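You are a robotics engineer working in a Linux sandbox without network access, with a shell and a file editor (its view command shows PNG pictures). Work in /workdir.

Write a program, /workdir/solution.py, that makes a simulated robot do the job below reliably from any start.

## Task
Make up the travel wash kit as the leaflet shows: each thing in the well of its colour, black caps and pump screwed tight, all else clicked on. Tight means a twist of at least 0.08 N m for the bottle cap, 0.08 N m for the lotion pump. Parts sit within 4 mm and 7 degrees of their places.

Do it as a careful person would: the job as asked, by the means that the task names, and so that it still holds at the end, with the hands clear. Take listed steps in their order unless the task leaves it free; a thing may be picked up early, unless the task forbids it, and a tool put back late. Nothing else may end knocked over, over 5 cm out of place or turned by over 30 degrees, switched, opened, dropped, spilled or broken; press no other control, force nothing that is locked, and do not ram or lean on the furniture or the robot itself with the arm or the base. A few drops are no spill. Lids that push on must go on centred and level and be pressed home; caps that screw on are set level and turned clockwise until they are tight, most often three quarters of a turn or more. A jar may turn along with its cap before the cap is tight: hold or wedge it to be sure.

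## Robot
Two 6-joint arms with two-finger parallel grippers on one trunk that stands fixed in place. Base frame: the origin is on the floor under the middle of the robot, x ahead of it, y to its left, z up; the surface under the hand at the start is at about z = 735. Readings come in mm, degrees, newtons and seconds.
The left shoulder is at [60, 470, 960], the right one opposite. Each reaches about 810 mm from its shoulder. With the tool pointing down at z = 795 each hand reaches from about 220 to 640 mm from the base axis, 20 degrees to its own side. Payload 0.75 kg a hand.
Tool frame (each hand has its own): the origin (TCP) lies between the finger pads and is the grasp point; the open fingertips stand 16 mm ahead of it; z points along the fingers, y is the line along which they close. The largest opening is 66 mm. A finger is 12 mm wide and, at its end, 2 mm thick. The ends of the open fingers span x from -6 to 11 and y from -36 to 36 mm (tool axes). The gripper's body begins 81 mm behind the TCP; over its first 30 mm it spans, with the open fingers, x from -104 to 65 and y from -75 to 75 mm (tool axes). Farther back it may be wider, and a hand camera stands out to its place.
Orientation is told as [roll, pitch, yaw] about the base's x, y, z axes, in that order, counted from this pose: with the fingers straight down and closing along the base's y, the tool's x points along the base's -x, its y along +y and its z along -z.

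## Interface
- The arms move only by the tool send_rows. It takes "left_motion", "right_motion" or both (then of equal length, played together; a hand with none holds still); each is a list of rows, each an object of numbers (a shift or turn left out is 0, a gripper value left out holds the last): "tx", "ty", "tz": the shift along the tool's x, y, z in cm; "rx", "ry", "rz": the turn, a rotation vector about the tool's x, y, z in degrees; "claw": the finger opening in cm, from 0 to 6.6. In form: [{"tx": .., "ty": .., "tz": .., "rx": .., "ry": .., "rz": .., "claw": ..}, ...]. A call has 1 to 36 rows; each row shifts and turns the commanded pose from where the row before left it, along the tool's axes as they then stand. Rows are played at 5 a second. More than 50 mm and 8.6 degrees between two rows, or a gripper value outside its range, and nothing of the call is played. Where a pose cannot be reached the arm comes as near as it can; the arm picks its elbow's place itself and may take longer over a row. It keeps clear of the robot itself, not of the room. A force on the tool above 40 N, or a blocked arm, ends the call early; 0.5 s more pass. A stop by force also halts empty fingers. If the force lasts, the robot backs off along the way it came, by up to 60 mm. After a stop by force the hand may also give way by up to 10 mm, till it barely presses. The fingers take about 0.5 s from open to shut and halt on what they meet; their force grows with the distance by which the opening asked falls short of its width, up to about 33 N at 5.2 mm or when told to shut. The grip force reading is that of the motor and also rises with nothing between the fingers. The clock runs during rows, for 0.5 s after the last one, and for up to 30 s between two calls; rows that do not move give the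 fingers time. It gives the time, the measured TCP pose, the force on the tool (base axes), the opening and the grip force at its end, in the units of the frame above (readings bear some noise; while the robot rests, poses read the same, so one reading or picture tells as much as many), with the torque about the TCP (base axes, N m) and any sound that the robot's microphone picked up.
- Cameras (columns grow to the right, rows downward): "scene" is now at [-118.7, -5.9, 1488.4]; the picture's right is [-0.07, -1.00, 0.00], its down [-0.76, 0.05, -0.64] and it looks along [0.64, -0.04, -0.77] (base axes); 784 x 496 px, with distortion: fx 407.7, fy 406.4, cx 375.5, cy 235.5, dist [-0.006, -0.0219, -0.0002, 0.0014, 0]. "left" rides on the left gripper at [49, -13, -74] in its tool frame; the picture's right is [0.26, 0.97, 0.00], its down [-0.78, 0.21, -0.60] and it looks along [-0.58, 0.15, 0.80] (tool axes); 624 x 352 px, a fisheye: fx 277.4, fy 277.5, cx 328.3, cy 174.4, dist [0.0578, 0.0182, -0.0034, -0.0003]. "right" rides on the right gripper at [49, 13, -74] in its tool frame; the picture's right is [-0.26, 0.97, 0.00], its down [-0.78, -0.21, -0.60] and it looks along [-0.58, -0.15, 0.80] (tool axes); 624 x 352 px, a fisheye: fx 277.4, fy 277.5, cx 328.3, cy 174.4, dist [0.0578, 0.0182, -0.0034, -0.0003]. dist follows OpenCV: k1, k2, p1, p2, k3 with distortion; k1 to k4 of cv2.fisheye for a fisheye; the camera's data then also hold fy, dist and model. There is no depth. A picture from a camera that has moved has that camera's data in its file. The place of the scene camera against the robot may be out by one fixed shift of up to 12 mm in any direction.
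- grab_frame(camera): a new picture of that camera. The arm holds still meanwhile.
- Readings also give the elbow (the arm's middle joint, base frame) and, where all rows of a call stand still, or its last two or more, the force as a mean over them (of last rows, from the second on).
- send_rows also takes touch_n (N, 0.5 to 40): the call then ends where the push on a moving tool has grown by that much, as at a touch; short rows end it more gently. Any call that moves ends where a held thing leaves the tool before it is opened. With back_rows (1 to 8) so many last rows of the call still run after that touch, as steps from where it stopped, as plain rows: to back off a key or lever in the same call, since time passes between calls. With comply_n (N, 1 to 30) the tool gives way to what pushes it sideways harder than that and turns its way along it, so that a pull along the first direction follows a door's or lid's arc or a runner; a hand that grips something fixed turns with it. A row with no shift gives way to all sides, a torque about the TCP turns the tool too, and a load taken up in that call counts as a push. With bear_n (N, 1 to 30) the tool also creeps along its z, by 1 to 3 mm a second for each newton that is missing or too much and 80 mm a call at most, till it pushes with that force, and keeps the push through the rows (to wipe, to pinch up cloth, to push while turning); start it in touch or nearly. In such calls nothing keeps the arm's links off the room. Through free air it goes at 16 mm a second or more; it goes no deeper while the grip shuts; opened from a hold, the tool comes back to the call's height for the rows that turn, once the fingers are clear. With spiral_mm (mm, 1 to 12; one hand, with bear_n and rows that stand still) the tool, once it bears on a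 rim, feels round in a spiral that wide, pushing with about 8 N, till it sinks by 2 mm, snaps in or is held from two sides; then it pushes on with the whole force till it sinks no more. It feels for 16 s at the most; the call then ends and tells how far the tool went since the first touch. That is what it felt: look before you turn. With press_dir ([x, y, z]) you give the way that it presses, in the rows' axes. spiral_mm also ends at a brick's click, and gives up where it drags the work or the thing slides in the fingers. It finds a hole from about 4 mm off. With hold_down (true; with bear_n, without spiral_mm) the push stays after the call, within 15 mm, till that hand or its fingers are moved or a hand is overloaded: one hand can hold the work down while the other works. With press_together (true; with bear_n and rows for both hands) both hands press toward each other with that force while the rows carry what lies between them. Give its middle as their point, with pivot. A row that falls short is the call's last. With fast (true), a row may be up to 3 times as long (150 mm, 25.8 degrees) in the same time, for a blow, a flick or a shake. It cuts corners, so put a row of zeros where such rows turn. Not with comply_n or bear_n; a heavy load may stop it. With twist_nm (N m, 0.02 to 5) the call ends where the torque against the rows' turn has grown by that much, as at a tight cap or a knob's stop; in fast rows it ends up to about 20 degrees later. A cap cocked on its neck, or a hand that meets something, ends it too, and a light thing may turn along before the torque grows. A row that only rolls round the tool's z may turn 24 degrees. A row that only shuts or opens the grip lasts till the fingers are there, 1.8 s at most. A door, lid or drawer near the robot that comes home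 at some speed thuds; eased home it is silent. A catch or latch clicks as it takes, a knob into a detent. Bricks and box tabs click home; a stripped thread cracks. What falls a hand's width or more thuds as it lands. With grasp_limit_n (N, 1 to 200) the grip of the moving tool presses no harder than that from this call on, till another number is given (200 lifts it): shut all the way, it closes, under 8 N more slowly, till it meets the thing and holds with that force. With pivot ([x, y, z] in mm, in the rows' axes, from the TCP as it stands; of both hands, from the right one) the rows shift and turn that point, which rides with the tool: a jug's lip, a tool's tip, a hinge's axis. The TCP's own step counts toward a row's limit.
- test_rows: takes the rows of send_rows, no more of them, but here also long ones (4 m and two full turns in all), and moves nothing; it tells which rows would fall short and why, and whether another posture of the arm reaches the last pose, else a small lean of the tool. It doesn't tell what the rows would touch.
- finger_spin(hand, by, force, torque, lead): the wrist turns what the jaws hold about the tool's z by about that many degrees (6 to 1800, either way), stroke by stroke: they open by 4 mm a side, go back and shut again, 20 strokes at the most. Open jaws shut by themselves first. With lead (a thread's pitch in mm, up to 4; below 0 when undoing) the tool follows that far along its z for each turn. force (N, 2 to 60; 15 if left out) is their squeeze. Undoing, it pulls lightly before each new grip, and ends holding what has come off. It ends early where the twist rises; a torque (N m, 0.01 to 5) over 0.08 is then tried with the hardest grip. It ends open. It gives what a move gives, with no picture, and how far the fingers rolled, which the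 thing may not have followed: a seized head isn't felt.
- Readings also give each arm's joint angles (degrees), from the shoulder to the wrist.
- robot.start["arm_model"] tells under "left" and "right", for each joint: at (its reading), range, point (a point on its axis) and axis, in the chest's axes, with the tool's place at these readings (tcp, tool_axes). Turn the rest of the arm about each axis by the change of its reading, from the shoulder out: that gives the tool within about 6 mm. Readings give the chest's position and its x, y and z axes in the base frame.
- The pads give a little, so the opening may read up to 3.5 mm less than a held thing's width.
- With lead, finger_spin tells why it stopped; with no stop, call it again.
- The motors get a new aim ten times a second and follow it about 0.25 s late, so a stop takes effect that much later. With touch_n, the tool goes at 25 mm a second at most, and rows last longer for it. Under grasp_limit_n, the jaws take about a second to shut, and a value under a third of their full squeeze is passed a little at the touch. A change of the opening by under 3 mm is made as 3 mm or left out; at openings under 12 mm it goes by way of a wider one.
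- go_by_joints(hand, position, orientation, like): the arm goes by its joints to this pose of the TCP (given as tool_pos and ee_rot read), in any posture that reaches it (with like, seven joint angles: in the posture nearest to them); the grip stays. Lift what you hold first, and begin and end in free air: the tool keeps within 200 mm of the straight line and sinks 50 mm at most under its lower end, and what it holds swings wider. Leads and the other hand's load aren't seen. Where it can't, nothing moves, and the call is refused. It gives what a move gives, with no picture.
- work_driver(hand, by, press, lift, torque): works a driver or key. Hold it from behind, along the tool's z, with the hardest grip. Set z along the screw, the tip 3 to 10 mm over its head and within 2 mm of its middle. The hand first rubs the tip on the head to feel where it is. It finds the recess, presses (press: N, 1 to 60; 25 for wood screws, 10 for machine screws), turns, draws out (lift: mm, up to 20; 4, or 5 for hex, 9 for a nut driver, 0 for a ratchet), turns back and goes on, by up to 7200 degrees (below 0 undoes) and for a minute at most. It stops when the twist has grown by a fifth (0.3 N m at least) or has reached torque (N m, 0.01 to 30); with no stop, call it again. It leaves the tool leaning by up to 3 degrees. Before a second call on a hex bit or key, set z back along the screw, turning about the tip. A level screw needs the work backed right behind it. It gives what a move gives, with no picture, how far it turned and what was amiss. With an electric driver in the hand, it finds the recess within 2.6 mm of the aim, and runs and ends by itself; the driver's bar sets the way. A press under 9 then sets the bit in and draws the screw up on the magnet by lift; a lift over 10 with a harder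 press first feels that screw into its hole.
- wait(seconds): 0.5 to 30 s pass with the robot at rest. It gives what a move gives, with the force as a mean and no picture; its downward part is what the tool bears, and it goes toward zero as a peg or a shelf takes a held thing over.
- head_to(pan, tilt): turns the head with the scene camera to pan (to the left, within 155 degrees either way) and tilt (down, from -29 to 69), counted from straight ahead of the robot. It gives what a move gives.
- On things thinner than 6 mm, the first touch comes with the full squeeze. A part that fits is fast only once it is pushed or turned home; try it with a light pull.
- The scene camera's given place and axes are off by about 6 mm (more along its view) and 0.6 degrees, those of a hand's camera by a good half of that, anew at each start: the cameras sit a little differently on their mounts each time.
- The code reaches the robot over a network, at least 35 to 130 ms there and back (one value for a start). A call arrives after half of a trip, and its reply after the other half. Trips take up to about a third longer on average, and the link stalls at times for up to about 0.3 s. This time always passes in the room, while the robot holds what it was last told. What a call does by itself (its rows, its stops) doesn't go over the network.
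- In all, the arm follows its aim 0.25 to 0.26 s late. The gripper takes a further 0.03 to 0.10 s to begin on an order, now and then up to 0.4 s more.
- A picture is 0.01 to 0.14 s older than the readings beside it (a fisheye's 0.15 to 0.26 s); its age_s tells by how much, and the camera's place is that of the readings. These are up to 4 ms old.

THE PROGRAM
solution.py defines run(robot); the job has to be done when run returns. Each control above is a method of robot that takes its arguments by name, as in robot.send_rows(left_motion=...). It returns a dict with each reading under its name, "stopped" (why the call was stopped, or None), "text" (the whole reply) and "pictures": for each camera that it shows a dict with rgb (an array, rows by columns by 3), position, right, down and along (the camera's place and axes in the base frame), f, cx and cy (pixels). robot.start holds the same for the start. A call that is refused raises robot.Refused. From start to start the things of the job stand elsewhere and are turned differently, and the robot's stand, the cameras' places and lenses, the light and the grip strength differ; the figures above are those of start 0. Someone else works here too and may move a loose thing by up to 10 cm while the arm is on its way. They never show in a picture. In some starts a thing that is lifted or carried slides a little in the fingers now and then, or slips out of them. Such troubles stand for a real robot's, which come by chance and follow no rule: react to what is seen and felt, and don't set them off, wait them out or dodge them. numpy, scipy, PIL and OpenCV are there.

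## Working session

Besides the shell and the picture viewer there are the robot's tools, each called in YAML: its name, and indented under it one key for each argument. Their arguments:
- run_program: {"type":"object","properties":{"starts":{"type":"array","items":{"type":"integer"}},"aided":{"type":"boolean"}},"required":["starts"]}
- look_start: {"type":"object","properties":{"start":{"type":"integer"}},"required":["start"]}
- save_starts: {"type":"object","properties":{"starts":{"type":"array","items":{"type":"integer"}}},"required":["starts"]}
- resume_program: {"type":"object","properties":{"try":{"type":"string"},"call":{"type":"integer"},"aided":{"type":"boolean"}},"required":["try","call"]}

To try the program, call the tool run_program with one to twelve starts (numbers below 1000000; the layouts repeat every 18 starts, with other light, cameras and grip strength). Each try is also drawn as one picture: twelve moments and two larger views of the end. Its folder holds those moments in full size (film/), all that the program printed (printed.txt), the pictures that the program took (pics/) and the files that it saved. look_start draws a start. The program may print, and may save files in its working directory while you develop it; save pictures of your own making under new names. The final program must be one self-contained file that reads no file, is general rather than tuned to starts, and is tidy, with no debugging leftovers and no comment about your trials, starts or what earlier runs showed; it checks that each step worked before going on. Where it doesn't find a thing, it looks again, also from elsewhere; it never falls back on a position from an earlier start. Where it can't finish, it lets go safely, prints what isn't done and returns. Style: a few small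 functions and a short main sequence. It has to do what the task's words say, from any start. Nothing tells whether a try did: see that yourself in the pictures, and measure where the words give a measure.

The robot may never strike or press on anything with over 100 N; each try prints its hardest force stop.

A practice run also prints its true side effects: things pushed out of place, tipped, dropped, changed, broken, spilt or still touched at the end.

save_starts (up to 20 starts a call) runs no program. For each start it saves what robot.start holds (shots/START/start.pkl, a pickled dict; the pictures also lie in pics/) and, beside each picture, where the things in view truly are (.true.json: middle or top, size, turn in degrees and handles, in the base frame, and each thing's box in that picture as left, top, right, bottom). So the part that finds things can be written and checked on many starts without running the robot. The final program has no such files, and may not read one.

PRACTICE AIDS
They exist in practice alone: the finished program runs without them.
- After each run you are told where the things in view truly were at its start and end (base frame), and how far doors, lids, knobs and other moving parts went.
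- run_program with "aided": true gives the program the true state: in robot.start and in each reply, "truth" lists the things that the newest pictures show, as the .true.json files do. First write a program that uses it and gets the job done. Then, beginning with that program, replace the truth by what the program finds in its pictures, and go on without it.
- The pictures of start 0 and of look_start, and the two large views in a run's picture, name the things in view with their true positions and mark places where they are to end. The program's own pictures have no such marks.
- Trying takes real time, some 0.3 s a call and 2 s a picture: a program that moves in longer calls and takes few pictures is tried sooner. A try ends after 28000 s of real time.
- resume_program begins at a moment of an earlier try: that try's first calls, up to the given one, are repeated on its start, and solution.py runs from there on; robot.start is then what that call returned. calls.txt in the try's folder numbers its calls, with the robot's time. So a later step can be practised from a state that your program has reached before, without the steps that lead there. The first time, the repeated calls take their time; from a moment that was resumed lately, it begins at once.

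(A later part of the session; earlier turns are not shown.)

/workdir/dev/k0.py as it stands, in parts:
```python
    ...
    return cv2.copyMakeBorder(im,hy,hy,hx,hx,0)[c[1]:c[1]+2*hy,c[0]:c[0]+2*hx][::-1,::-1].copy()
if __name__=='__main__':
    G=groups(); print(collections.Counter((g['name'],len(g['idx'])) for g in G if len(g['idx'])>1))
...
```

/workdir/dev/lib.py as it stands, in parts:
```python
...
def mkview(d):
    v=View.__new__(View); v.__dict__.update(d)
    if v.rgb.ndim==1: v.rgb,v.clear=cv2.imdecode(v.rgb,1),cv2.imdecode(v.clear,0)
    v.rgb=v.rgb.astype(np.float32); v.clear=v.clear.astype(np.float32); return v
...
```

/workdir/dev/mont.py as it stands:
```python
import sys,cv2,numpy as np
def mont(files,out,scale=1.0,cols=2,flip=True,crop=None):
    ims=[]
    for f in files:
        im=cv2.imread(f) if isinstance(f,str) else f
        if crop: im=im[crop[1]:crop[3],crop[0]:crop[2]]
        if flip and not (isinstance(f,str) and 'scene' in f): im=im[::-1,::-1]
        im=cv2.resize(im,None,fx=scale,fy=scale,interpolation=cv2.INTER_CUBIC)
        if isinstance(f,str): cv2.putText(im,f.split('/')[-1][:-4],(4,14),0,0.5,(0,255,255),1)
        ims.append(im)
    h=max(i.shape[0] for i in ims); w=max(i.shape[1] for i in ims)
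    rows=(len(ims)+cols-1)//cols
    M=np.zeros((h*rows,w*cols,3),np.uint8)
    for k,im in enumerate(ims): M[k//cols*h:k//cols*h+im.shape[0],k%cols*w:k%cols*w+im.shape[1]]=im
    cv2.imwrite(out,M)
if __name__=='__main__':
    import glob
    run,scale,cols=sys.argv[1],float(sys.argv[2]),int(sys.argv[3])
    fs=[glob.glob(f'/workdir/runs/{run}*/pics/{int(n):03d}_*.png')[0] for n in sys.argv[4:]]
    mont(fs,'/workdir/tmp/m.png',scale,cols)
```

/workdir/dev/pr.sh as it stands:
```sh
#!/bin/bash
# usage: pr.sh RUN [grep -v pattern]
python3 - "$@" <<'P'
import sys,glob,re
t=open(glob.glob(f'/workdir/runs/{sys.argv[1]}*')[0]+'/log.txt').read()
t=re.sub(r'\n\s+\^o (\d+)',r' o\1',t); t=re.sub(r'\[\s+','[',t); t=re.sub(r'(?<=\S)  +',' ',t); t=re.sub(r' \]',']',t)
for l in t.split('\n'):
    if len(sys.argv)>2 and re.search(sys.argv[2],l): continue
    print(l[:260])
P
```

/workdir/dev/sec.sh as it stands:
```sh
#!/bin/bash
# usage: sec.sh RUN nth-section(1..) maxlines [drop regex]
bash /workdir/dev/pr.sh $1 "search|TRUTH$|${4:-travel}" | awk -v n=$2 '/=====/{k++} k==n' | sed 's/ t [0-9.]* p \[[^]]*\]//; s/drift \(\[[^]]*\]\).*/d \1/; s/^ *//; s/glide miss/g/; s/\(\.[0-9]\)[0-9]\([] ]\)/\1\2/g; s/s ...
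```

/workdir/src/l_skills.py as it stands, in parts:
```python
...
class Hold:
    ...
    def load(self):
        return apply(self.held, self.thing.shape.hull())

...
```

run_program:
  starts: [60,61,62,63,64,65,66,67]
  aided: true

```text
start 60: the program ran to its end; ended at 2495 s after 1549 calls; force stops 0; side effects: none; picture: runs/028_start60/film.png
truly, at the start (base frame, mm): wash kit caddy middle [501.0, 6.0, 751.0], turned -95.0 degrees; shampoo bottle middle [384.0, 6.0, 774.0], turned -78.0 degrees; conditioner bottle middle [594.0, 333.0, 774.0], turned 26.0 degrees; lotion bottle middle [311.0, 200.0, 774.0], turned -42.0 degrees; day cream pot middle [305.0, 97.0, 750.0], turned -72.0 degrees; night cream pot middle [371.0, -163.0, 750.0], turned 91.0 degrees; toothbrush handle middle [401.0, -242.0, 770.0], turned -147.0 degrees; lip balm middle [388.0, -69.0, 766.0], turned -133.0 degrees; bottle nozzle middle [396.0, 275.0, 743.0], turned -64.0 degrees; bottle cap middle [328.0, -33.0, 747.0], turned 55.0 degrees; bottle nozzle middle [472.0, 229.0, 743.0], turned 96.0 degrees; bottle cap middle [365.0, 66.0, 747.0], turned -78.0 degrees; pot lid middle [395.0, 350.0, 740.0], turned 44.0 degrees; pot lid middle [531.0, 180.0, 740.0], turned -139.0 degrees; lotion pump middle [444.0, -171.0, 750.0], turned 121.0 degrees; pump cover middle [309.0, -231.0, 747.0], turned 45.0 degrees
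truly, at the end (base frame, mm): wash kit caddy middle [499.0, 5.0, 751.0], turned -96.0 degrees; shampoo bottle middle [540.0, 67.0, 780.0], turned -98.0 degrees; conditioner bottle middle [533.0, 1.0, 780.0], turned 81.0 degrees; lotion bottle middle [526.0, -64.0, 780.0], turned -95.0 degrees; day cream pot middle [479.0, 87.0, 770.0], turned -58.0 degrees; night cream pot middle [473.0, 30.0, 770.0], turned 166.0 degrees; toothbrush handle middle [467.0, -24.0, 776.0], turned 167.0 degrees; lip balm middle [463.0, -74.0, 772.0], turned -139.0 degrees; bottle nozzle middle [396.0, 275.0, 743.0], turned -64.0 degrees; bottle cap middle [533.0, 1.0, 820.0], turned -78.0 degrees; bottle cap middle [540.0, 67.0, 820.0], turned 88.0 degrees; pot lid middle [479.0, 87.0, 785.0], turned 20.0 degrees; pot lid middle [473.0, 30.0, 785.0], turned -162.0 degrees; lotion pump middle [526.0, -64.0, 803.0], turned 49.0 degrees; pump cover middle [526.0, -64.0, 836.0], turned 93.0 degrees; toothbrush head middle [468.0, -24.0, 834.0], turned -90.0 degrees
solution.py:1606: RuntimeWarning: Mean of empty slice.
  print("      PULL changed", changed.mean(), len(changed))  #DBG
  ret = ret.dtype.type(ret / rcount)

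start 61: the program ran to its end; ended at 2593 s after 1597 calls; force stops 0; side effects: none; picture: runs/028_start61/film.png
truly, at the start (base frame, mm): wash kit caddy middle [487.0, -14.0, 751.0], turned -90.0 degrees; shampoo bottle middle [413.0, 153.0, 774.0], turned -171.0 degrees; conditioner bottle middle [436.0, 288.0, 774.0], turned -7.0 degrees; lotion bottle middle [537.0, 162.0, 774.0], turned 12.0 degrees; day cream pot middle [323.0, -221.0, 750.0], turned -45.0 degrees; night cream pot middle [532.0, 267.0, 750.0], turned -109.0 degrees; toothbrush handle middle [288.0, -277.0, 770.0], turned 39.0 degrees; lip balm middle [287.0, 148.0, 766.0], turned 132.0 degrees; bottle nozzle middle [615.0, 248.0, 743.0], turned -11.0 degrees; bottle cap middle [384.0, 90.0, 747.0], turned 68.0 degrees; bottle nozzle middle [463.0, 353.0, 743.0], turned 107.0 degrees; bottle cap middle [353.0, -52.0, 747.0], turned 52.0 degrees; pot lid middle [664.0, 381.0, 740.0], turned 90.0 degrees; pot lid middle [686.0, 266.0, 740.0], turned -16.0 degrees; lotion pump middle [506.0, -168.0, 750.0], turned 10.0 degrees; pump cover middle [635.0, -260.0, 747.0], turned 170.0 degrees
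truly, at the end (base frame, mm): wash kit caddy middle [487.0, -15.0, 751.0], turned -91.0 degrees; shampoo bottle middle [523.0, 50.0, 780.0], turned -95.0 degrees; conditioner bottle middle [521.0, -16.0, 780.0], turned -94.0 degrees; lotion bottle middle [519.0, -82.0, 780.0], turned 88.0 degrees; day cream pot middle [459.0, 65.0, 770.0], turned 63.0 degrees; night cream pot middle [458.0, 9.0, 770.0], turned -155.0 degrees; toothbrush handle middle [457.0, -47.0, 776.0], turned 47.0 degrees; lip balm middle [456.0, -96.0, 772.0], turned 121.0 degrees; bottle cap middle [521.0, -16.0, 820.0], turned -107.0 degrees; bottle cap middle [523.0, 50.0, 820.0], turned -115.0 degrees; pot lid middle [458.0, 9.0, 785.0], turned 52.0 degrees; pot lid middle [459.0, 65.0, 785.0], turned -18.0 degrees; lotion pump middle [519.0, -82.0, 803.0], turned 64.0 degrees; pump cover middle [519.0, -82.0, 836.0], turned -153.0 degrees; toothbrush head middle [457.0, -48.0, 834.0], turned -99.0 degrees; toothbrush cover middle [437.0, -246.0, 746.0], turned -172.0 degrees

start 62: the program ran to its end; ended at 2503 s after 1548 calls; force stops 0; side effects: none; picture: runs/028_start62/film.png
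truly, at the start (base frame, mm): wash kit caddy middle [502.0, -88.0, 751.0], turned -86.0 degrees; shampoo bottle middle [533.0, 102.0, 774.0], turned -81.0 degrees; conditioner bottle middle [604.0, 249.0, 774.0], turned 161.0 degrees; lotion bottle middle [316.0, -114.0, 774.0], turned -154.0 degrees; day cream pot middle [323.0, -23.0, 750.0], turned -106.0 degrees; night cream pot middle [386.0, 9.0, 750.0], turned -17.0 degrees; toothbrush handle middle [328.0, -247.0, 770.0], turned -38.0 degrees; lip balm middle [300.0, -293.0, 766.0], turned 91.0 degrees; bottle nozzle middle [399.0, 184.0, 743.0], turned -98.0 degrees; bottle cap middle [374.0, -84.0, 747.0], turned -71.0 degrees; bottle nozzle middle [528.0, 188.0, 743.0], turned 76.0 degrees; bottle cap middle [391.0, 132.0, 747.0], turned 137.0 degrees; pot lid middle [455.0, 252.0, 740.0], turned -130.0 degrees; pot lid middle [318.0, 69.0, 740.0], turned 162.0 degrees; lotion pump middle [482.0, -363.0, 750.0], turned 67.0 degrees; pump cover middle [341.0, -181.0, 747.0], turned -119.0 degrees
truly, at the end (base frame, mm): wash kit caddy middle [503.0, -87.0, 751.0], turned -85.0 degrees; shampoo bottle middle [532.0, -19.0, 780.0], turned -88.0 degrees; conditioner bottle middle [537.0, -85.0, 780.0], turned 92.0 degrees; lotion bottle middle [543.0, -150.0, 780.0], turned -87.0 degrees; day cream pot middle [467.0, -11.0, 770.0], turned -121.0 degrees; night cream pot middle [473.0, -65.0, 770.0], turned -5.0 degrees; toothbrush handle middle [476.0, -122.0, 776.0], turned -73.0 degrees; lip balm middle [481.0, -172.0, 772.0], turned 104.0 degrees; bottle cap middle [537.0, -85.0, 820.0], turned 92.0 degrees; bottle cap middle [532.0, -19.0, 820.0], turned 39.0 degrees; pot lid middle [467.0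, -11.0, 785.0], turned 180.0 degrees; pot lid middle [473.0, -65.0, 785.0], turned 149.0 degrees; lotion pump middle [543.0, -150.0, 803.0], turned 65.0 degrees; pump cover middle [543.0, -150.0, 836.0], turned -133.0 degrees; toothbrush head middle [477.0, -122.0, 834.0], turned -90.0 degrees; toothbrush cover middle [454.0, -123.0, 801.0], turned 173.0 degrees

start 63: the program ran to its end; ended at 2931 s after 1985 calls; force stops 0; side effects: none; picture: runs/028_start63/film.png
truly, at the start (base frame, mm): wash kit caddy middle [456.0, -82.0, 751.0], turned -90.0 degrees; shampoo bottle middle [648.0, 226.0, 774.0], turned 18.0 degrees; conditioner bottle middle [396.0, 226.0, 774.0], turned 79.0 degrees; lotion bottle middle [328.0, -46.0, 774.0], turned -20.0 degrees; day cream pot middle [410.0, -260.0, 750.0], turned 173.0 degrees; night cream pot middle [379.0, 127.0, 750.0], turned 60.0 degrees; toothbrush handle middle [488.0, 77.0, 770.0], turned 40.0 degrees; lip balm middle [361.0, -187.0, 766.0], turned -149.0 degrees; bottle nozzle middle [294.0, -100.0, 743.0], turned 39.0 degrees; bottle cap middle [306.0, 279.0, 747.0], turned -153.0 degrees; bottle nozzle middle [359.0, 62.0, 743.0], turned -154.0 degrees; bottle cap middle [577.0, 235.0, 747.0], turned -150.0 degrees; pot lid middle [436.0, 320.0, 740.0], turned -109.0 degrees; pot lid middle [513.0, 230.0, 740.0], turned 156.0 degrees; lotion pump middle [299.0, -194.0, 750.0], turned 100.0 degrees; pump cover middle [365.0, -350.0, 747.0], turned -11.0 degrees
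truly, at the end (base frame, mm): wash kit caddy middle [453.0, -83.0, 751.0], turned -92.0 degrees; shampoo bottle middle [661.0, 212.0, 774.0], turned 42.0 degrees; conditioner bottle middle [487.0, -84.0, 780.0], turned -94.0 degrees; lotion bottle middle [486.0, -151.0, 780.0], turned 89.0 degrees; day cream pot middle [427.0, -3.0, 770.0], turned -160.0 degrees; night cream pot middle [425.0, -59.0, 770.0], turned 86.0 degrees; toothbrush handle middle [423.0, -114.0, 776.0], turned 5.0 degrees; lip balm middle [422.0, -165.0, 772.0], turned -133.0 degrees; bottle nozzle middle [294.0, -100.0, 743.0], turned 39.0 degrees; bottle cap middle [306.0, 279.0, 747.0], turned -153.0 degrees; bottle cap middle [487.0, -84.0, 820.0], turned 62.0 degrees; pot lid middle [425.0, -59.0, 785.0], turned 169.0 degrees; pot lid middle [427.0, -3.0, 785.0], turned 136.0 degrees; lotion pump middle [486.0, -151.0, 803.0], turned 8.0 degrees; pump cover middle [486.0, -151.0, 836.0], turned 5.0 degrees; toothbrush head middle [424.0, -114.0, 834.0], turned -89.0 degrees
solution.py:1606: RuntimeWarning: Mean of empty slice.
  print("      PULL changed", changed.mean(), len(changed))  #DBG
  ret = ret.dtype.type(ret / rcount)

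start 64: the program ran to its end; ended at 2585 s after 1651 calls; force stops 0; side effects: none; picture: runs/028_start64/film.png
truly, at the start (base frame, mm): wash kit caddy middle [502.0, 13.0, 751.0], turned -91.0 degrees; shampoo bottle middle [598.0, 406.0, 774.0], turned 93.0 degrees; conditioner bottle middle [306.0, 386.0, 774.0], turned 107.0 degrees; lotion bottle middle [537.0, 286.0, 774.0], turned 55.0 degrees; day cream pot middle [408.0, -230.0, 750.0], turned -27.0 degrees; night cream pot middle [637.0, 331.0, 750.0], turned -99.0 degrees; toothbrush handle middle [372.0, -80.0, 770.0], turned -131.0 degrees; lip balm middle [531.0, 232.0, 766.0], turned 45.0 degrees; bottle nozzle middle [378.0, 157.0, 743.0], turned 67.0 degrees; bottle cap middle [344.0, 50.0, 747.0], turned -9.0 degrees; bottle nozzle middle [353.0, 219.0, 743.0], turned 142.0 degrees; bottle cap middle [348.0, 309.0, 747.0], turned -62.0 degrees; pot lid middle [463.0, 216.0, 740.0], turned 159.0 degrees; pot lid middle [290.0, 231.0, 740.0], turned 3.0 degrees; lotion pump middle [437.0, -154.0, 750.0], turned 120.0 degrees; pump cover middle [315.0, -111.0, 747.0], turned 109.0 degrees
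truly, at the end (base frame, mm): wash kit caddy middle [501.0, 12.0, 751.0], turned -90.0 degrees; shampoo bottle middle [534.0, 78.0, 780.0], turned 87.0 degrees; conditioner bottle middle [535.0, 12.0, 780.0], turned -93.0 degrees; lotion bottle middle [536.0, -54.0, 780.0], turned -89.0 degrees; day cream pot middle [471.0, 92.0, 770.0], turned 5.0 degrees; night cream pot middle [471.0, 36.0, 770.0], turned 153.0 degrees; toothbrush handle middle [473.0, -20.0, 776.0], turned -165.0 degrees; lip balm middle [473.0, -71.0, 772.0], turned -36.0 degrees; bottle cap middle [535.0, 12.0, 820.0], turned -147.0 degrees; bottle cap middle [534.0, 78.0, 820.0], turned 52.0 degrees; pot lid middle [471.0, 92.0, 785.0], turned 159.0 degrees; pot lid middle [471.0, 36.0, 785.0], turned -59.0 degrees; lotion pump middle [536.0, -54.0, 803.0], turned 73.0 degrees; pump cover middle [536.0, -54.0, 836.0], turned 145.0 degrees; toothbrush head middle [472.0, -20.0, 834.0], turned -88.0 degrees; toothbrush cover middle [473.0, -20.0, 839.0], turned -177.0 degrees

start 65: the program ran to its end; ended at 2069 s after 1335 calls; force stops 0; side effects: none; picture: runs/028_start65/film.png
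truly, at the start (base frame, mm): wash kit caddy middle [506.0, -61.0, 751.0], turned -91.0 degrees; shampoo bottle middle [502.0, 158.0, 774.0], turned 79.0 degrees; conditioner bottle middle [606.0, 226.0, 774.0], turned 155.0 degrees; lotion bottle middle [524.0, 234.0, 774.0], turned -148.0 degrees; day cream pot middle [429.0, 104.0, 750.0], turned 26.0 degrees; night cream pot middle [356.0, -108.0, 750.0], turned 151.0 degrees; toothbrush handle middle [404.0, -329.0, 770.0], turned 144.0 degrees; lip balm middle [346.0, 129.0, 766.0], turned 12.0 degrees; bottle nozzle middle [327.0, -50.0, 743.0], turned 146.0 degrees; bottle cap middle [305.0, 24.0, 747.0], turned -67.0 degrees; bottle nozzle middle [407.0, 17.0, 743.0], turned -56.0 degrees; bottle cap middle [375.0, 306.0, 747.0], turned -141.0 degrees; pot lid middle [509.0, 337.0, 740.0], turned -122.0 degrees; pot lid middle [340.0, 222.0, 740.0], turned -95.0 degrees; lotion pump middle [292.0, -140.0, 750.0], turned 92.0 degrees; pump cover middle [305.0, -218.0, 747.0], turned -15.0 degrees
truly, at the end (base frame, mm): wash kit caddy middle [506.0, -61.0, 751.0], turned -91.0 degrees; shampoo bottle middle [506.0, 153.0, 774.0], turned 79.0 degrees; conditioner bottle middle [540.0, -62.0, 780.0], turned 87.0 degrees; lotion bottle middle [539.0, -127.0, 780.0], turned -93.0 degrees; day cream pot middle [478.0, 19.0, 770.0], turned 32.0 degrees; night cream pot middle [478.0, -37.0, 770.0], turned 140.0 degrees; toothbrush handle middle [477.0, -93.0, 776.0], turned 136.0 degrees; lip balm middle [476.0, -142.0, 772.0], turned 11.0 degrees; bottle nozzle middle [327.0, -50.0, 743.0], turned 146.0 degrees; bottle cap middle [540.0, -62.0, 820.0], turned 84.0 degrees; bottle cap middle [375.0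, 306.0, 747.0], turned -141.0 degrees; pot lid middle [478.0, 19.0, 785.0], turned 129.0 degrees; pot lid middle [478.0, -37.0, 785.0], turned -14.0 degrees; lotion pump middle [539.0, -127.0, 803.0], turned 33.0 degrees; pump cover middle [539.0, -127.0, 836.0], turned 12.0 degrees; toothbrush head middle [476.0, -93.0, 834.0], turned -93.0 degrees

start 66: the program ran to its end; ended at 2474 s after 1576 calls; force stops 0; side effects: none; picture: runs/028_start66/film.png
truly, at the start (base frame, mm): wash kit caddy middle [502.0, -24.0, 751.0], turned -89.0 degrees; shampoo bottle middle [674.0, 275.0, 774.0], turned 138.0 degrees; conditioner bottle middle [304.0, 285.0, 774.0], turned -66.0 degrees; lotion bottle middle [389.0, 306.0, 774.0], turned 97.0 degrees; day cream pot middle [371.0, 21.0, 750.0], turned 45.0 degrees; night cream pot middle [304.0, 84.0, 750.0], turned 8.0 degrees; toothbrush handle middle [394.0, 166.0, 770.0], turned 64.0 degrees; lip balm middle [293.0, -174.0, 766.0], turned 88.0 degrees; bottle nozzle middle [568.0, 208.0, 743.0], turned 0.0 degrees; bottle cap middle [474.0, 309.0, 747.0], turned -165.0 degrees; bottle nozzle middle [392.0, 362.0, 743.0], turned 178.0 degrees; bottle cap middle [390.0, 87.0, 747.0], turned -4.0 degrees; pot lid middle [600.0, 396.0, 740.0], turned 56.0 degrees; pot lid middle [529.0, 371.0, 740.0], turned 100.0 degrees; lotion pump middle [390.0, -209.0, 750.0], turned 161.0 degrees; pump cover middle [470.0, -197.0, 747.0], turned -59.0 degrees
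truly, at the end (base frame, mm): wash kit caddy middle [497.0, -24.0, 751.0], turned -93.0 degrees; shampoo bottle middle [535.0, 40.0, 780.0], turned 84.0 degrees; conditioner bottle middle [531.0, -26.0, 780.0], turned 84.0 degrees; lotion bottle middle [528.0, -91.0, 780.0], turned 87.0 degrees; day cream pot middle [472.0, 57.0, 770.0], turned 27.0 degrees; night cream pot middle [469.0, 1.0, 770.0], turned -21.0 degrees; toothbrush handle middle [365.0, -193.0, 745.0], turned -123.0 degrees; lip balm middle [464.0, -104.0, 772.0], turned 76.0 degrees; bottle cap middle [531.0, -26.0, 820.0], turned -117.0 degrees; bottle cap middle [535.0, 40.0, 820.0], turned 144.0 degrees; pot lid middle [469.0, 1.0, 785.0], turned 27.0 degrees; pot lid middle [472.0, 57.0, 785.0], turned 61.0 degrees; lotion pump middle [528.0, -91.0, 803.0], turned 33.0 degrees; pump cover middle [528.0, -91.0, 836.0], turned -44.0 degrees; toothbrush head middle [317.0, -161.0, 744.0], turned 56.0 degrees; toothbrush cover middle [670.0, -293.0, 746.0], turned 8.0 degrees

start 67: the program ran to its end; ended at 2774 s after 1938 calls; force stops 0; side effects: none; picture: runs/028_start67/film.png
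truly, at the start (base frame, mm): wash kit caddy middle [505.0, -123.0, 751.0], turned -87.0 degrees; shampoo bottle middle [376.0, 238.0, 774.0], turned -120.0 degrees; conditioner bottle middle [360.0, 121.0, 774.0], turned -131.0 degrees; lotion bottle middle [517.0, 224.0, 774.0], turned 43.0 degrees; day cream pot middle [491.0, 148.0, 750.0], turned 7.0 degrees; night cream pot middle [310.0, 58.0, 750.0], turned -83.0 degrees; toothbrush handle middle [304.0, -188.0, 770.0], turned 149.0 degrees; lip balm middle [362.0, -189.0, 766.0], turned -90.0 degrees; bottle nozzle middle [373.0, -233.0, 743.0], turned -49.0 degrees; bottle cap middle [343.0, 178.0, 747.0], turned 166.0 degrees; bottle nozzle middle [514.0, 53.0, 743.0], turned -89.0 degrees; bottle cap middle [454.0, 287.0, 747.0], turned 177.0 degrees; pot lid middle [644.0, 300.0, 740.0], turned 96.0 degrees; pot lid middle [347.0, -78.0, 740.0], turned 124.0 degrees; lotion pump middle [358.0, -347.0, 750.0], turned -66.0 degrees; pump cover middle [375.0, -5.0, 747.0], turned -39.0 degrees
truly, at the end (base frame, mm): wash kit caddy middle [505.0, -123.0, 751.0], turned -87.0 degrees; shampoo bottle middle [535.0, -56.0, 780.0], turned 90.0 degrees; conditioner bottle middle [539.0, -122.0, 780.0], turned -90.0 degrees; lotion bottle middle [543.0, -187.0, 780.0], turned 93.0 degrees; day cream pot middle [472.0, -46.0, 770.0], turned 23.0 degrees; night cream pot middle [475.0, -101.0, 770.0], turned -116.0 degrees; toothbrush handle middle [478.0, -157.0, 776.0], turned 127.0 degrees; lip balm middle [481.0, -207.0, 772.0], turned -86.0 degrees; bottle cap middle [535.0, -56.0, 820.0], turned -7.0 degrees; bottle cap middle [539.0, -122.0, 820.0], turned -121.0 degrees; pot lid middle [472.0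, -46.0, 785.0], turned 46.0 degrees; pot lid middle [475.0, -101.0, 785.0], turned 7.0 degrees; lotion pump middle [543.0, -187.0, 803.0], turned 30.0 degrees; pump cover middle [543.0, -187.0, 836.0], turned -73.0 degrees; toothbrush head middle [478.0, -157.0, 834.0], turned -70.0 degrees; toothbrush cover middle [465.0, -292.0, 746.0], turned -107.0 degrees
solution.py:1606: RuntimeWarning: Mean of empty slice.
  print("      PULL changed", changed.mean(), len(changed))  #DBG
  ret = ret.dtype.type(ret / rcount)
```

```bash
cd /workdir && bash dev/sm.sh 028 | sed 's/ | /\n/g' | sed 's/ p[0-9]*//g' | awk '{ if ($0 ~ /^---/) printf "\n%s\n",$0; else if ($0 ~ /\[|BLOCK|PUSHED|SLID|<|unseen/) print "  "substr($0,1,420) }'
```

```text
--- 028_start60
  oner bottle@306 L36 SLID BLOCK(o17) z-1.1/t0.5
  tion bottle@396 [it is not where it was] L6>stage R24 z-1.0/t1.0
  ttle nozzle@603 L30 [it is not where it was] L30 [it is not where it was] L30 [it is not where it was]
  hbrush head@2042 R18 BLOCK(o265) PULL0.00/60 snap PUSHED(o269) z1.7/t2.2
  brush cover@2146 h0.76 R90 [its seat is not in sight] h0.74 R90 [its seat is not in sight] h0.74 R78 SLID BLOCK(o318) PULLnan/0 snap z-2.4/t1.2 [END t 2495.2 real 5850]

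--- 028_start61
  pump cover@1712 R30 [the fingers did not close on it] R42 snap z-0.7/t0.9
  pot lid@2152 L18 snap PUSHED(o281) z-0.3/t0.3
  hbrush head@2248 R12 snap PUSHED(o301) z0.9/t2.2
  brush cover@2354 h0.72 R72 [its seat is not in sight] h0.74 R72 [its seat is not in sight] h0.14 h0.64 R72 [its seat is not in sight] [END t 2592.9 real 5921]

--- 028_start62
  ttle nozzle@593 L36 BLOCK(o53) PULL0.00/96 snap PUSHED(o57) z0.1/t2.2
  brush cover@2314 h0.15 h0.69 R42 SLID BLOCK(o303) SLID [it is not where it was] [it is not where it was] [it is not where it was] [END t 2503.0 real 5894]

--- 028_start63
  mpoo bottle@213 L42 SLID [its seat is not in sight] SLID L48 [its seat is not in sight] L48 [its seat is not in sight]
  ttle nozzle@693 R18 BLOCK(o60) PULL0.00/80 [it is not where it was] PUSHED(o65) z2.1/t1.2 z2.9/t5.2 z2.8/t5.6 [it is not home] snap PUSHED(o75) z0.1/t1.8
  lotionump@866 R66 SLID BLOCK(o94) BLOCK(o108) BLOCK(o123) BLOCK(o147) BLOCK(o159) BLOCK(o173) [it does not go into its seat] R66 SLID BLOCK(o214) SLID -24 -54 -84! -114! z-0.0/t1.3
  hbrush head@2214 R0 SLID BLOCK(o376) SLID BLOCK(o388) BLOCK(o400) PULL0.00/38 snap PUSHED(o404) z1.2/t1.7
  brush cover@2360 h0.44 R66 BLOCK(o434) PULLnan/0 BLOCK(o452) PULLnan/0 BLOCK(o467) PULLnan/0 BLOCK(o483) PULLnan/0 BLOCK(o499) PULLnan/0 BLOCK(o514) PULLnan/0 [it does not go into its seat] h0.45 R66 BLOCK(o544) PULLnan/0 BLOCK(o559) PULLnan/0 BLOCK(o574) PULLnan/0 BLOCK(o588) PULLnan/0 BLOCK(o603) PULLnan/0 BLOCK(o618) PULLnan/0 [it does not go into its seat] h0.43 R66 BLOCK(o648) PULLnan/0 BLOCK(o662) PULLnan/0 BLO

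--- 028_start64
  oner bottle@312 L42 BLOCK(o16) BLOCK(o22) z-1.1/t0.3
  ttle nozzle@541 L18 BLOCK(o54) PULL0.01/74 snap PUSHED(o58) z0.2/t2.4
  ttle nozzle@645 L30 [it is not where it was] L30 [it is not where it was] L30 BLOCK(o77) PULL0.00/92 snap PUSHED(o81) z0.8/t4.4
  lotionump@850 R78 BLOCK(o108) BLOCK(o123) BLOCK(o138) BLOCK(o153) -24 -54 -84! -114! z-0.3/t0.8
  pump cover@1838 R24 BLOCK(o282) PULL0.53/58 snap z0.1/t1.0
  t creamot@2028 L24 [it is not where it was] L24 z0.1/t0.2
  brush cover@2435 h0.77 R72 snap z-1.7/t1.8 [END t 2585.4 real 6108]

--- 028_start65
  mpoo bottle@216 L48 [its seat is not in sight] L48 [its seat is not in sight] L48 [its seat is not in sight]
  hbrush head@1817 R12 BLOCK(o256) PULL0.00/61 snap PUSHED(o260) z3.2/t1.5 z0.6/t0.7
  brush cover@1929 h0.74 R78 snap PUSHED(o295) z-1.7/t0.6 [END t 2069.3 real 4516]

--- 028_start66
  ttle nozzle@679 L24 BLOCK(o56) PULL0.00/92 snap PUSHED(o60) z0.8/t3.7
  bottle cap@1473 L36 BLOCK(o171) -24 -54 -84! -114! z0.4/t0.6
  y creamot@1848 L12 [it is not where it was] L12 z-0.0/t0.5
  pot lid@2174 L18 snap PUSHED(o289) z-0.3/t0.2
  hbrush head@2279 R12 BLOCK(o303) PULL0.00/57 snap PUSHED(o307) unseen unseen unseen [it is not home] R12 [it is not where it was] R12 [it is not where it was] [END t 2473.7 real 5755]

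--- 028_start67
  ttle nozzle@569 L42 BLOCK(o50) PULL0.00/93 snap PUSHED(o54) z0.3/t1.7
  lotionump@753 R66 BLOCK(o97) BLOCK(o108) BLOCK(o119) -24 -54 -84! -114! z-0.4/t1.2
  bottle cap@1116 L42 BLOCK(o157) 48 -24 -54! -84! z0.6/t0.5
  bottle cap@1423 L0>stage R24 BLOCK(o201) -24 -54 -84! -114! z0.3/t0.3
  hbrush head@2216 R0 BLOCK(o327) PULL0.00/48 snap PUSHED(o331) z1.2/t2.2
  brush cover@2318 h0.67 R78 [its seat is not in sight] h0.68 R78 BLOCK(o368) PULLnan/0 BLOCK(o382) PULLnan/0 BLOCK(o396) PULLnan/0 BLOCK(o410) PULLnan/0 BLOCK(o424) PULLnan/0 BLOCK(o438) PULLnan/0 [it does not go into its seat] h0.66 R78 BLOCK(o468) PULLnan/0 BLOCK(o482) PULLnan/0 BLOCK(o497) PULLnan/0 BLOCK(o512) PULLnan/0 BLOCK(o526) PULLnan/0 BLOCK(o540) PULLnan/0 [it does not go into its seat] [END t 2774.2 real 6
```

```bash
cd /workdir && bash dev/sec.sh 028_start60 4 30; grep -n "search bottle nozzle" runs/028_start60/log.txt; bash dev/sec.sh 028_start64 5 16;  grep -n "search bottle nozzle" runs/028_start64/log.txt; cat dev/om2.py
```

```text
===== bottle nozzle t 538.4 call 314 real 912
caddy [0.0 0.2 0.4] [0.1 -0.0 0.0] 0.8 332
plan bottle nozzle 4.1 left 24 w 19.4 34.4 -63 -41 [545.2 68.1 810.1] True
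see bottle nozzle [0.2 -0.0 0.1] [-0.3 -0.2 0.] 0.8 134 o39
g [-0.0 -0.0 -1.5] d [-0.0 -0.0 -1.0]
see bottle nozzle [0.2 -0.6 -0.2] [-0.3 -0.1 0.] 0.8 139 o40
g [-0.5 1.1 -0.0] d [-0.4 0.7 -1.1]
g [-1.0 0.0 -0.5] d [-1.1 0.8 -1.4]
see bottle nozzle [0.3 -0.8 -0.5] [-0.1 -0.1 0.] 0.8 145 o41
g [0.0 -0.4 -0.8] d [-1.1 0.5 -2.0]
g [-0.0 -0.5 0.0] d [-1.1 0.1 -2.0]
gripped err [1.2 -1.3 0.4] [0.7 -0.0 0.1] F [-4.2 2.5 3.6] M [0.0 0.2 -0.1] w 17.7 32.2 
see bottle nozzle [0.5 -1.1 0.4] [0.6 0.5 0.0] 0.8 115 o42
see bottle nozzle [0.0 -0.0 -0.1] [0.0 0.0 -0.] 0.8 111 o43
see bottle nozzle [0.0 -0.0 -0.0] [0.0 0. -0.] 0.8 111 o44
caddy [0.7 0.0 -0.2] [0.0 -0.0 0.0] 1.0 76
see shampoo bottle [0.3 -0.6 0.0] [-0.0 -0.1 -0.5] 0.8 143 o45
g [-0.1 0.5 -1.9] d [-0.1 0.3 -1.3]
see bottle nozzle [-0.1 0.0 -0.0] [0.2 0.3 0.] 0.8 115 o46
caddy [-0.1 -0.0 -0.1] [0.0 -0.0 0.0] 0.9 99
see shampoo bottle [-0.5 -0.5 -0.1] [0.0 0.4 -0.1] 0.8 243 o47
g [-0.2 0.2 0.5] d [-0.3 0.5 -0.9]
see bottle nozzle [-0.0 0.0 -0.0] [0.2 0.2 0.] 0.8 116 o48
caddy [-0. 0.0 0.0] [0. -0.0 0.0] 0.9 101
see shampoo bottle [-0.3 -0.5 -0.1] [0.0 0.3 -0.0] 0.8 333 o49
g [-0.0 -0.8 -0.6] d [-0.3 -0.0 -1.4]
g [0.1 -0.9 -0.2] d [-0.2 -0.7 -1.6]
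g [-0.1 -0.2 -1.2] d [-0.2 -0.8 -2.4]
down 0.0 err [0.1 -0.2 7.1] [0.0 -0.1 0.0] F [5.5 -4.8 6.3] M [0.2 0.2 -0.0] w 17.7 31.5 
down 0.5 err [0.2 -0.3 5.8] [-0. -0.2 -0.0] F [-8.1 7.6 6.9] M [-0.2 -0.1 0.0] w 17.7 32.1 
90:   search bottle nozzle 1.35@474,230 1.30@403,278 
91:   search bottle nozzle 1.30@403,278 0.74@331,-363 
383:   search bottle nozzle 1.20@403,278 0.72@329,-364 
398:   search bottle nozzle 1.26@403,278 0.73@326,-366 
408:   search bottle nozzle 1.20@403,278 0.80@402,-363 
===== bottle nozzle t 645.3 call 406 real 1212
caddy [-0.1 0.0 0.0] [0.0 0.0 0.0] 0.8 336
plan bottle nozzle 5.6 left 30 w 19.4 34.4 -126 -46 [539.6 5.4 810.4] True
see bottle nozzle [-9.4 0.9 0.1] [0.2 -0.1 0.] 0.3 70 o61
bottle nozzle: it is not where it was
caddy [0.0 0.0 -0.] [-0.0 -0.0 0.0] 0.8 323
plan bottle nozzle 5.6 left 30 w 19.4 34.4 -126 -46 [539.6 5.5 810.4] True
see bottle nozzle [-8.1 -4.0 0.2] [0.1 -0.2 -0.] 0.3 62 o62
bottle nozzle: it is not where it was
caddy [-0.0 -0.0 -0.] [0.0 0.0 -0.0] 0.8 328
plan bottle nozzle 5.6 left 30 w 19.4 34.4 -126 -46 [539.6 5.4 810.4] True
see bottle nozzle [-3.8 -1.2 0.7] [-0.1 0.3 -0.] 0.7 135 o63
g [-0.2 1.7 -1.5] d [-0.1 1.2 -1.0]
see bottle nozzle [-3.8 -1.0 0.4] [-0.8 -0.0 -0.] 0.8 144 o64
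g [0.5 -0.1 -0.8] d [0.2 1.1 -1.6]
g [-0.3 0.2 0.2] d [-0.0 1.3 -1.4]
90:   search bottle nozzle 1.29@383,154 1.21@362,216 
91:   search bottle nozzle 1.21@362,216 0.86@733,-376 
427:   search bottle nozzle 1.14@362,216 0.52@324,-369 
442:   search bottle nozzle 1.23@362,216 0.81@746,-370 
# om2.py scale cols RUN:n-m ...
import sys,glob; sys.path.insert(0,'/workdir/dev')
from mont import mont
import cv2
ims=[]
for a in sys.argv[3:]:
    r,ns=a.split(':'); run=glob.glob(f'/workdir/runs/*_start{r}')[-1] if r.isdigit() else glob.glob(f'/workdir/runs/{r}*')[0]
    if r.isdigit(): run=sorted(glob.glob(f'/workdir/runs/*_start{r}'))[-1]
    for n in ns.split(','):
        ims+=[cv2.imread(f'{run}/o{k:03d}.jpg') for k in range(int(n.split('-')[0]),int(n.split('-')[-1])+1)]
mont(ims,'/workdir/tmp/m.png',float(sys.argv[1]),int(sys.argv[2]),flip=False)
```

```bash
cd /workdir && bash dev/sec.sh 028_start60 5 30; python3 dev/om2.py 0.6 3 64:61-63 60:53-55
```

```text
===== bottle nozzle t 603.4 call 361 real 1054
caddy [-0.3 0.0 -0.0] [0.0 0.0 -0.0] 0.9 339
plan bottle nozzle 5.5 left 30 w 19.4 34.4 -117 -41 [537.1 4.3 810.4] True
see bottle nozzle [-7.4 -5.8 -0.0] [0.2 -0.2 0.] 0.3 62 o52
bottle nozzle: it is not where it was
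caddy [0.0 -0.0 -0.0] [-0. -0. -0.0] 0.9 333
plan bottle nozzle 5.5 left 30 w 19.4 34.4 -117 -41 [537.1 4.3 810.4] True
see bottle nozzle [-7.1 -5.1 0.9] [0.3 -0.1 0.] 0.3 64 o53
bottle nozzle: it is not where it was
caddy [0.0 -0.0 0.] [0. -0. 0.0] 0.9 333
plan bottle nozzle 5.5 left 30 w 19.4 34.4 -117 -41 [537.2 4.3 810.4] True
see bottle nozzle [2.8 -0.5 -0.8] [-0.0 0.2 0.] 0.4 67 o54
bottle nozzle: it is not where it was
```

View /workdir/tmp/m.png

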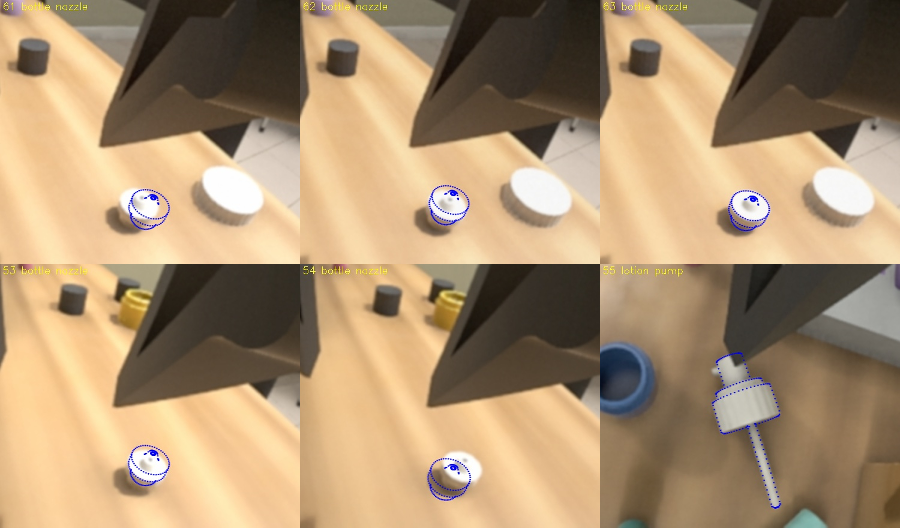

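```bash
cd /workdir && bash dev/sec.sh 028_start65 1 24 | tail -14; bash dev/sec.sh 028_start63 1 24 | tail -12; bash dev/sec.sh 028_start61 17 26 | tail -12;  bash dev/sec.sh 028_start60 17 26 | tail -12; cat dev/k3.py
```

```text
g [0.1 0. 0.1] d [-0.2 1.6 -0.8]
g [0.3 0.4 -0.7] d [0. 1.9 -1.3]
gripped err [0.7 0.6 -0.9] [0.2 -0.8 -1.3] F [-7.0 4.8 5.6] M [0.1 -0.2 0.2] w 33.5 28.3 
see shampoo bottle [0.8 -0.7 -0.2] [-0.8 -0.9 0.1] 0.8 97 o4
see shampoo bottle [-0.3 -0.0 0.2] [-0.0 0.3 0.0] 0.8 95 o5
see shampoo bottle [-0.0 0.0 0.0] [0. 0.0 0.0] 0.8 98 o6
caddy [-0.4 0.1 -0.0] [-0.0 0. -0.0] 0.9 15
caddy [-2.0 2.1 -0.0] [-0.0 -0. -2.4] 0.7 12
caddy [3.0 -1.0 0.0] [0.0 -0.0 1.9] 0.7 14
shampoo bottle: its seat is not in sight
see shampoo bottle [0.4 -0.0 -0.1] [-0.1 -0.5 0.1] 0.8 94 o7
see shampoo bottle [0.1 0.0 -0.] [-0.0 -0.2 0.0] 0.8 98 o8
g [-1.2 0.1 -2.1] d [-0.8 0.0 -1.5]
g [-0.8 -0.5 -0.8] d [-1.4 -0.2 -2.1]
gripped err [1.6 -0.6 0.9] [0.7 0.4 0.4] F [-15.4 2.9 3.2] M [0.1 -0.1 0.1] w 33.3 32.7 
see shampoo bottle [0.3 -0.7 -0.6] [0.0 -0.1 -0.1] 0.7 143 o4
see shampoo bottle [0.0 -0.0 -0.0] [0.1 0.0 -0.0] 0.8 144 o5
see shampoo bottle [0.1 0.0 0.1] [-0.0 -0.4 0.] 0.6 116 o6
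see shampoo bottle [-18.3 0.1 -13.6] [0.0 14.6 -0.1] 0.7 124 o7
SLID
caddy [0.6 -0.1 0.0] [-0.0 0. 0.1] 1.0 23
caddy [-0.2 1.1 0.0] [-0.0 -0. -1.7] 0.9 22
caddy [1.2 -1.3 0.0] [0. 0.0 1.7] 0.9 21
shampoo bottle: its seat is not in sight
see shampoo bottle [-0.0 -0.7 0.8] [-0.4 -0.0 -0.0] 0.5 82 o8
see shampoo bottle [0.6 -2.9 -8.6] [4.6 1.5 -0.2] 0.7 135 o9
see brush cover [-0.2 0.2 -0.0] [-0.0 0. 0.4] 0.8 67 o308
see brush cover [-0.0 -0.0 -0.3] [-0.3 -0.0 0.1] 0.9 71 o309
see brush cover [0.3 0.2 -0.0] [0.1 -0.3 0.] 0.8 68 o310
caddy [7.1 -0.1 0.1] [-0.0 -0.0 0.8] 0.7 18
caddy [10.4 1.4 0.2] [-0.0 -0.0 -1.6] 0.8 18
caddy [2.6 -2.1 0.0] [0.0 -0.0 3.8] 0.5 12
see toothbrush handle [0. 0. 0.] [0. -0. -0.] 0.0 0 o311
brush cover: its seat is not in sight
see brush cover [0.0 0.0 -0.0] [-0.0 -0.0 -0.0] 0.9 73 o312
g [-0.6 -1.6 -1.4] d [-0.4 -1.1 -0.9]
g [-0.8 -1.9 -0.6] d [-1.0 -2.4 -1.4]
g [1.6 -0.0 0.2] d [0.0 -2.5 -1.2]
see brush cover [0.3 0.3 -0.1] [-0.0 0.0 -0.1] 0.9 92 o276
see brush cover [1.8 1.1 -2.8] [-0.0 -0.6 -0.0] 0.8 81 o277
see brush cover [1.4 0.6 0.1] [0.2 -0.4 -0.0] 0.8 88 o278
caddy [0. 0. 0.0] [-0. -0.0 -0.] 0.0 0
caddy [0. 0. 0.0] [-0. -0.0 -4.] 0.0 0
caddy [0. 0. 0.0] [-0. -0.0 4.] 0.0 0
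see toothbrush handle [0. 0. 0.] [-0. -0. -0.] 0.0 0 o279
brush cover: its seat is not in sight
see brush cover [-1.5 -2.3 -1.7] [-0.1 0.1 -0.1] 0.9 91 o280
g [-0.1 -1.1 -1.2] d [-0.1 -0.8 -0.8]
g [-0.1 -1.1 -0.8] d [-0.2 -1.6 -1.4]
g [0.0 -0.7 0.1] d [-0.2 -2.1 -1.3]
import sys; sys.path.insert(0,'/workdir/dev')
from k0 import *
pics=[]
for a in sys.argv[3:]:
    r,ns=a.split(':'); V,D=pickle.load(open(glob.glob(f'/workdir/runs/{r}')[0]+'/views.pkl','rb'))
    for n in map(int,ns.split(',')):
        i=max(k for k,v in enumerate(V) if v['n']<=n); d=[x for x in D if x[0]==i][n-V[i]['n']]
        th=[t for t in kit() if t.name==d[1]][0]; h=float(sys.argv[1])
        pics.append(crop(mkview(V[i]),d[2],th.shape,int(270/h),(h,h)))
mont(pics,'/workdir/tmp/m.png',1,int(sys.argv[2]),flip=False)
```

```bash
cd /workdir && cat > dev/vw.py <<'E'
# vw.py scale cols START:n,n -> whole views for overlay numbers
import sys; sys.path.insert(0,'/workdir/dev')
from lib import *
@functools.cache
def rundir(r): return sorted(glob.glob(f'/workdir/runs/*_start{r}' if str(r).isdigit() else f'/workdir/runs/{r}'))[-1]
@functools.cache
def views_of(r): return pickle.load(open(rundir(r)+'/views.pkl','rb'))
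def view_at(r,n):
    V,D=views_of(r); i=max(k for k,v in enumerate(V) if v['n']<=n); d=[x for x in D if x[0]==i]
    return mkview(V[i]),(d[n-V[i]['n']] if n-V[i]['n']<len(d) else None),i
if __name__=='__main__':
    pics=[]
    for a in sys.argv[3:]:
        r,ns=a.split(':')
        for n in map(int,ns.split(',')):
            v,d,i=view_at(r,n); im=np.clip((v.rgb[...,::-1]/255)**.8*255,0,255).astype(np.uint8)[::-1,::-1].copy()
            cv2.putText(im,f'{r}:{n}',(4,20),0,.7,(0,255,255),2); pics.append(im)
    mont(pics,'/workdir/tmp/m.png',float(sys.argv[1]),int(sys.argv[2]),flip=False)
E
python3 dev/vw.py 0.75 2 65:5,6 63:6 61:310 60:278 67:368
```

```text
(no output)
```

View /workdir/tmp/m.png

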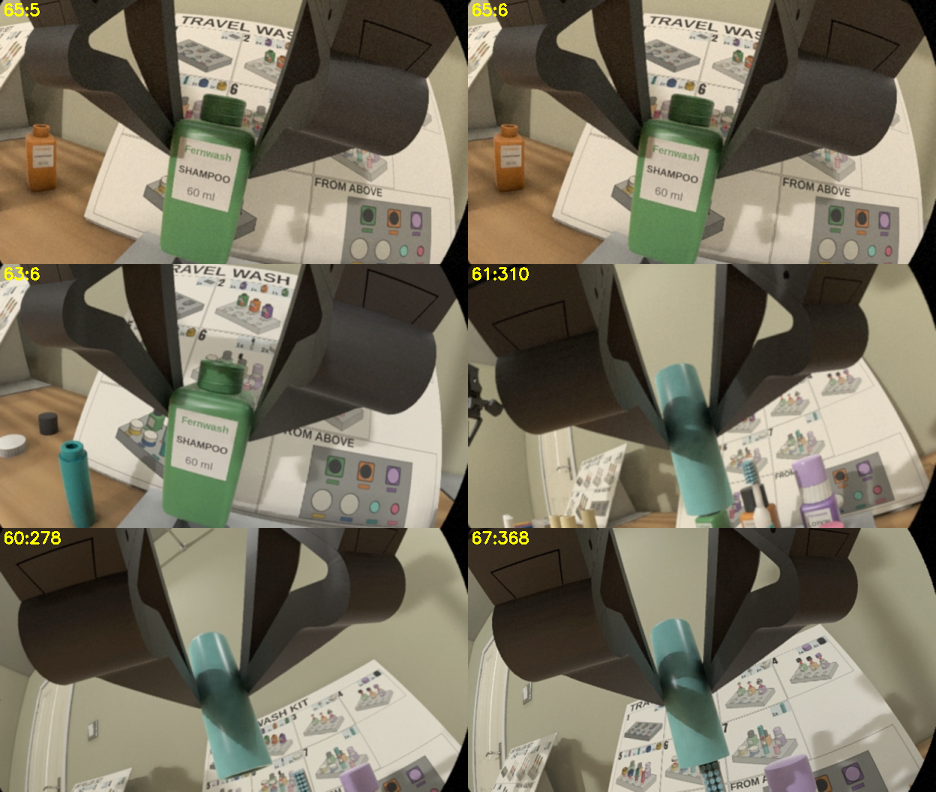

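```bash
cd /workdir && bash dev/sec.sh 028_start66 16 75 "travel|glide|caddy" | tail -42 | cut -c1-135; python3 dev/om2.py 0.5 4 66:302-309
```

```text
#o 303 blocked
PULL changed 0.0 57
down 0.0 err [-0.5 -1.5 9.9] [-0.3 0.1 -0.1] F [-6.4 -7.1 0.9] M [0.1 -0.1 0.0] w 11.2 32.7 
down 0.0 err [-0.9 -2.0 4.4] [-0.6 0.4 -0.0] F [-8.3 -8.2 1.9] M [-0.2 0.2 0.] w 11.2 33.4 
down 0.0 err [-0.6 -1.2 0.3] [-0.6 0.4 -0.0] F [-10.8 -11. 2.1] M [-0.2 0.2 0.0] w 11.2 32.7 
down 0.0 err [0.8 0.1 -0.1] [-0.3 0.1 -0.0] F [-9.1 -9.6 4.6] M [-0.1 0.2 0.0] w 11.2 32.8 
down 0.5 err [1.2 1.5 -0.0] [-0.0 -0.1 -0.1] F [2. 2.1 6.8] M [-0.2 0.2 0.] w 11.2 32.9 
down 1.3 err [1.2 1.4 -0.7] [0.1 -0.1 -0.1] F [2.9 2.6 9.8] M [-0.0 0.1 0.] w 11.2 33.1 
down 1.9 err [1.0 0.5 -3.3] [0.1 -0.3 0.] F [8.7 8.5 11.8] M [-0.2 0.2 0.0] w 11.6 32.9 
down 1.9 err [1.2 0.8 -3.4] [0.3 -0.5 0.0] F [-0.2 -2.5 11.3] M [0.1 -0.0 0.0] w 11.6 32.9 
see toothbrush head [3.1 1.7 3.1] [0.7 1.7 3.4] 0.7 152 o304
see toothbrush head [0.4 0.4 3.8] [-1.2 3.1 -3.0] 0.7 166 o305
see toothbrush head [1.8 1.5 2.3] [1.0 1.6 -0.5] 0.6 44 o306
down 0.0 err [0.1 -1.1 2.1] [0.3 -0.6 0.2] F [10.5 8. 10.5] M [-0.2 0.0 0.0] w 8.2 32.8 
down 0.0 err [0.2 -1.1 1.6] [0.3 -0.6 0.1] F [-10.2 -10.8 4.2] M [-0.0 -0.1 -0.0] w 6.3 32.8 
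down 0.5 err [0.1 -1.1 1.4] [0.3 -0.6 0.1] F [-5.5 -7.4 7.6] M [-0.3 0.1 0.0] w 6.3 33.3 
down 1.2 err [1.6 0.0 1.3] [0.3 -0.6 0.1] F [-7.2 -9. 8.6] M [-0.1 -0.1 0.0] w 6.3 32.8 
down 2.0 err [0.9 -0.8 1.1] [0.6 -0.8 0.0] F [-2.4 -5.1 13.4] M [0.1 -0.3 -0.0] w 5.9 32.5 
down 3.1 err [1.4 -0.4 1.1] [0.5 -0.7 -0.0] F [6.1 3.5 14.2] M [-0.3 0.2 0.0] w 5.9 33.2 
down 4.5 err [1.8 0.2 1.3] [0.6 -0.9 -0.0] F [-0.9 -3.5 14.8] M [-0.1 -0.1 0.0] w 5.9 32.2 
down 6.4 err [1.4 -0.2 0.9] [0.5 -0.9 0.0] F [-0.3 -4.6 19.2] M [0.0 -0.3 -0.0] w 5.9 33.5 
TEXT 1511 heard: snap
down 7.9 err [0.8 -0.3 -1.8] [0.4 -1.0 -0.1] F [4.4 -0.4 20.1] M [-0.1 -0.2 0.] w 5.9 33.0 
#o 307 pushed
see toothbrush handle [-0.3 -0.1 -0.0] [0.6 -1.7 0.] 0.2 30 o308
see toothbrush head [0.3 -1.4 -0.3] [1.2 -1.6 -0.] 0.4 109 o309
INSPECT toothbrush head False [1.1 0.9 4.5] 1.9
see toothbrush handle [-0.0 -0.1 -0.0] [-0.9 -0.1 0.] 0.2 30 o310
see toothbrush head [-0.6 -1.5 -2.8] [-0.9 3.3 0.0] 0.4 212 o311
INSPECT toothbrush head False [1.1 0.9 4.5] 1.9
see toothbrush handle [0.0 -0.3 -0.] [-2.1 0.2 0.] 0.2 65 o312
see toothbrush head [0.7 -0.8 -2.2] [-1.0 0.2 -0.0] 0.4 289 o313
INSPECT toothbrush head False [1.1 0.9 4.5] 1.9
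toothbrush head: it is not home
plan toothbrush head 5.8 right 12 w 13 28 -102 -93 [469.7 -55. 811.9] True
see toothbrush head [5.8 -9.8 -1.2] [-3.0 1.5 1.9] 0.4 90 o314
toothbrush head: it is not where it was
plan toothbrush head 5.8 right 12 w 13 28 -90 -93 [469.7 -54.9 811.9] True
see toothbrush head [1.1 -5.3 2.3] [-6.5 1. 0.0] 0.4 73 o315
toothbrush head: it is not where it was
END t 2473.7 real 5755
```

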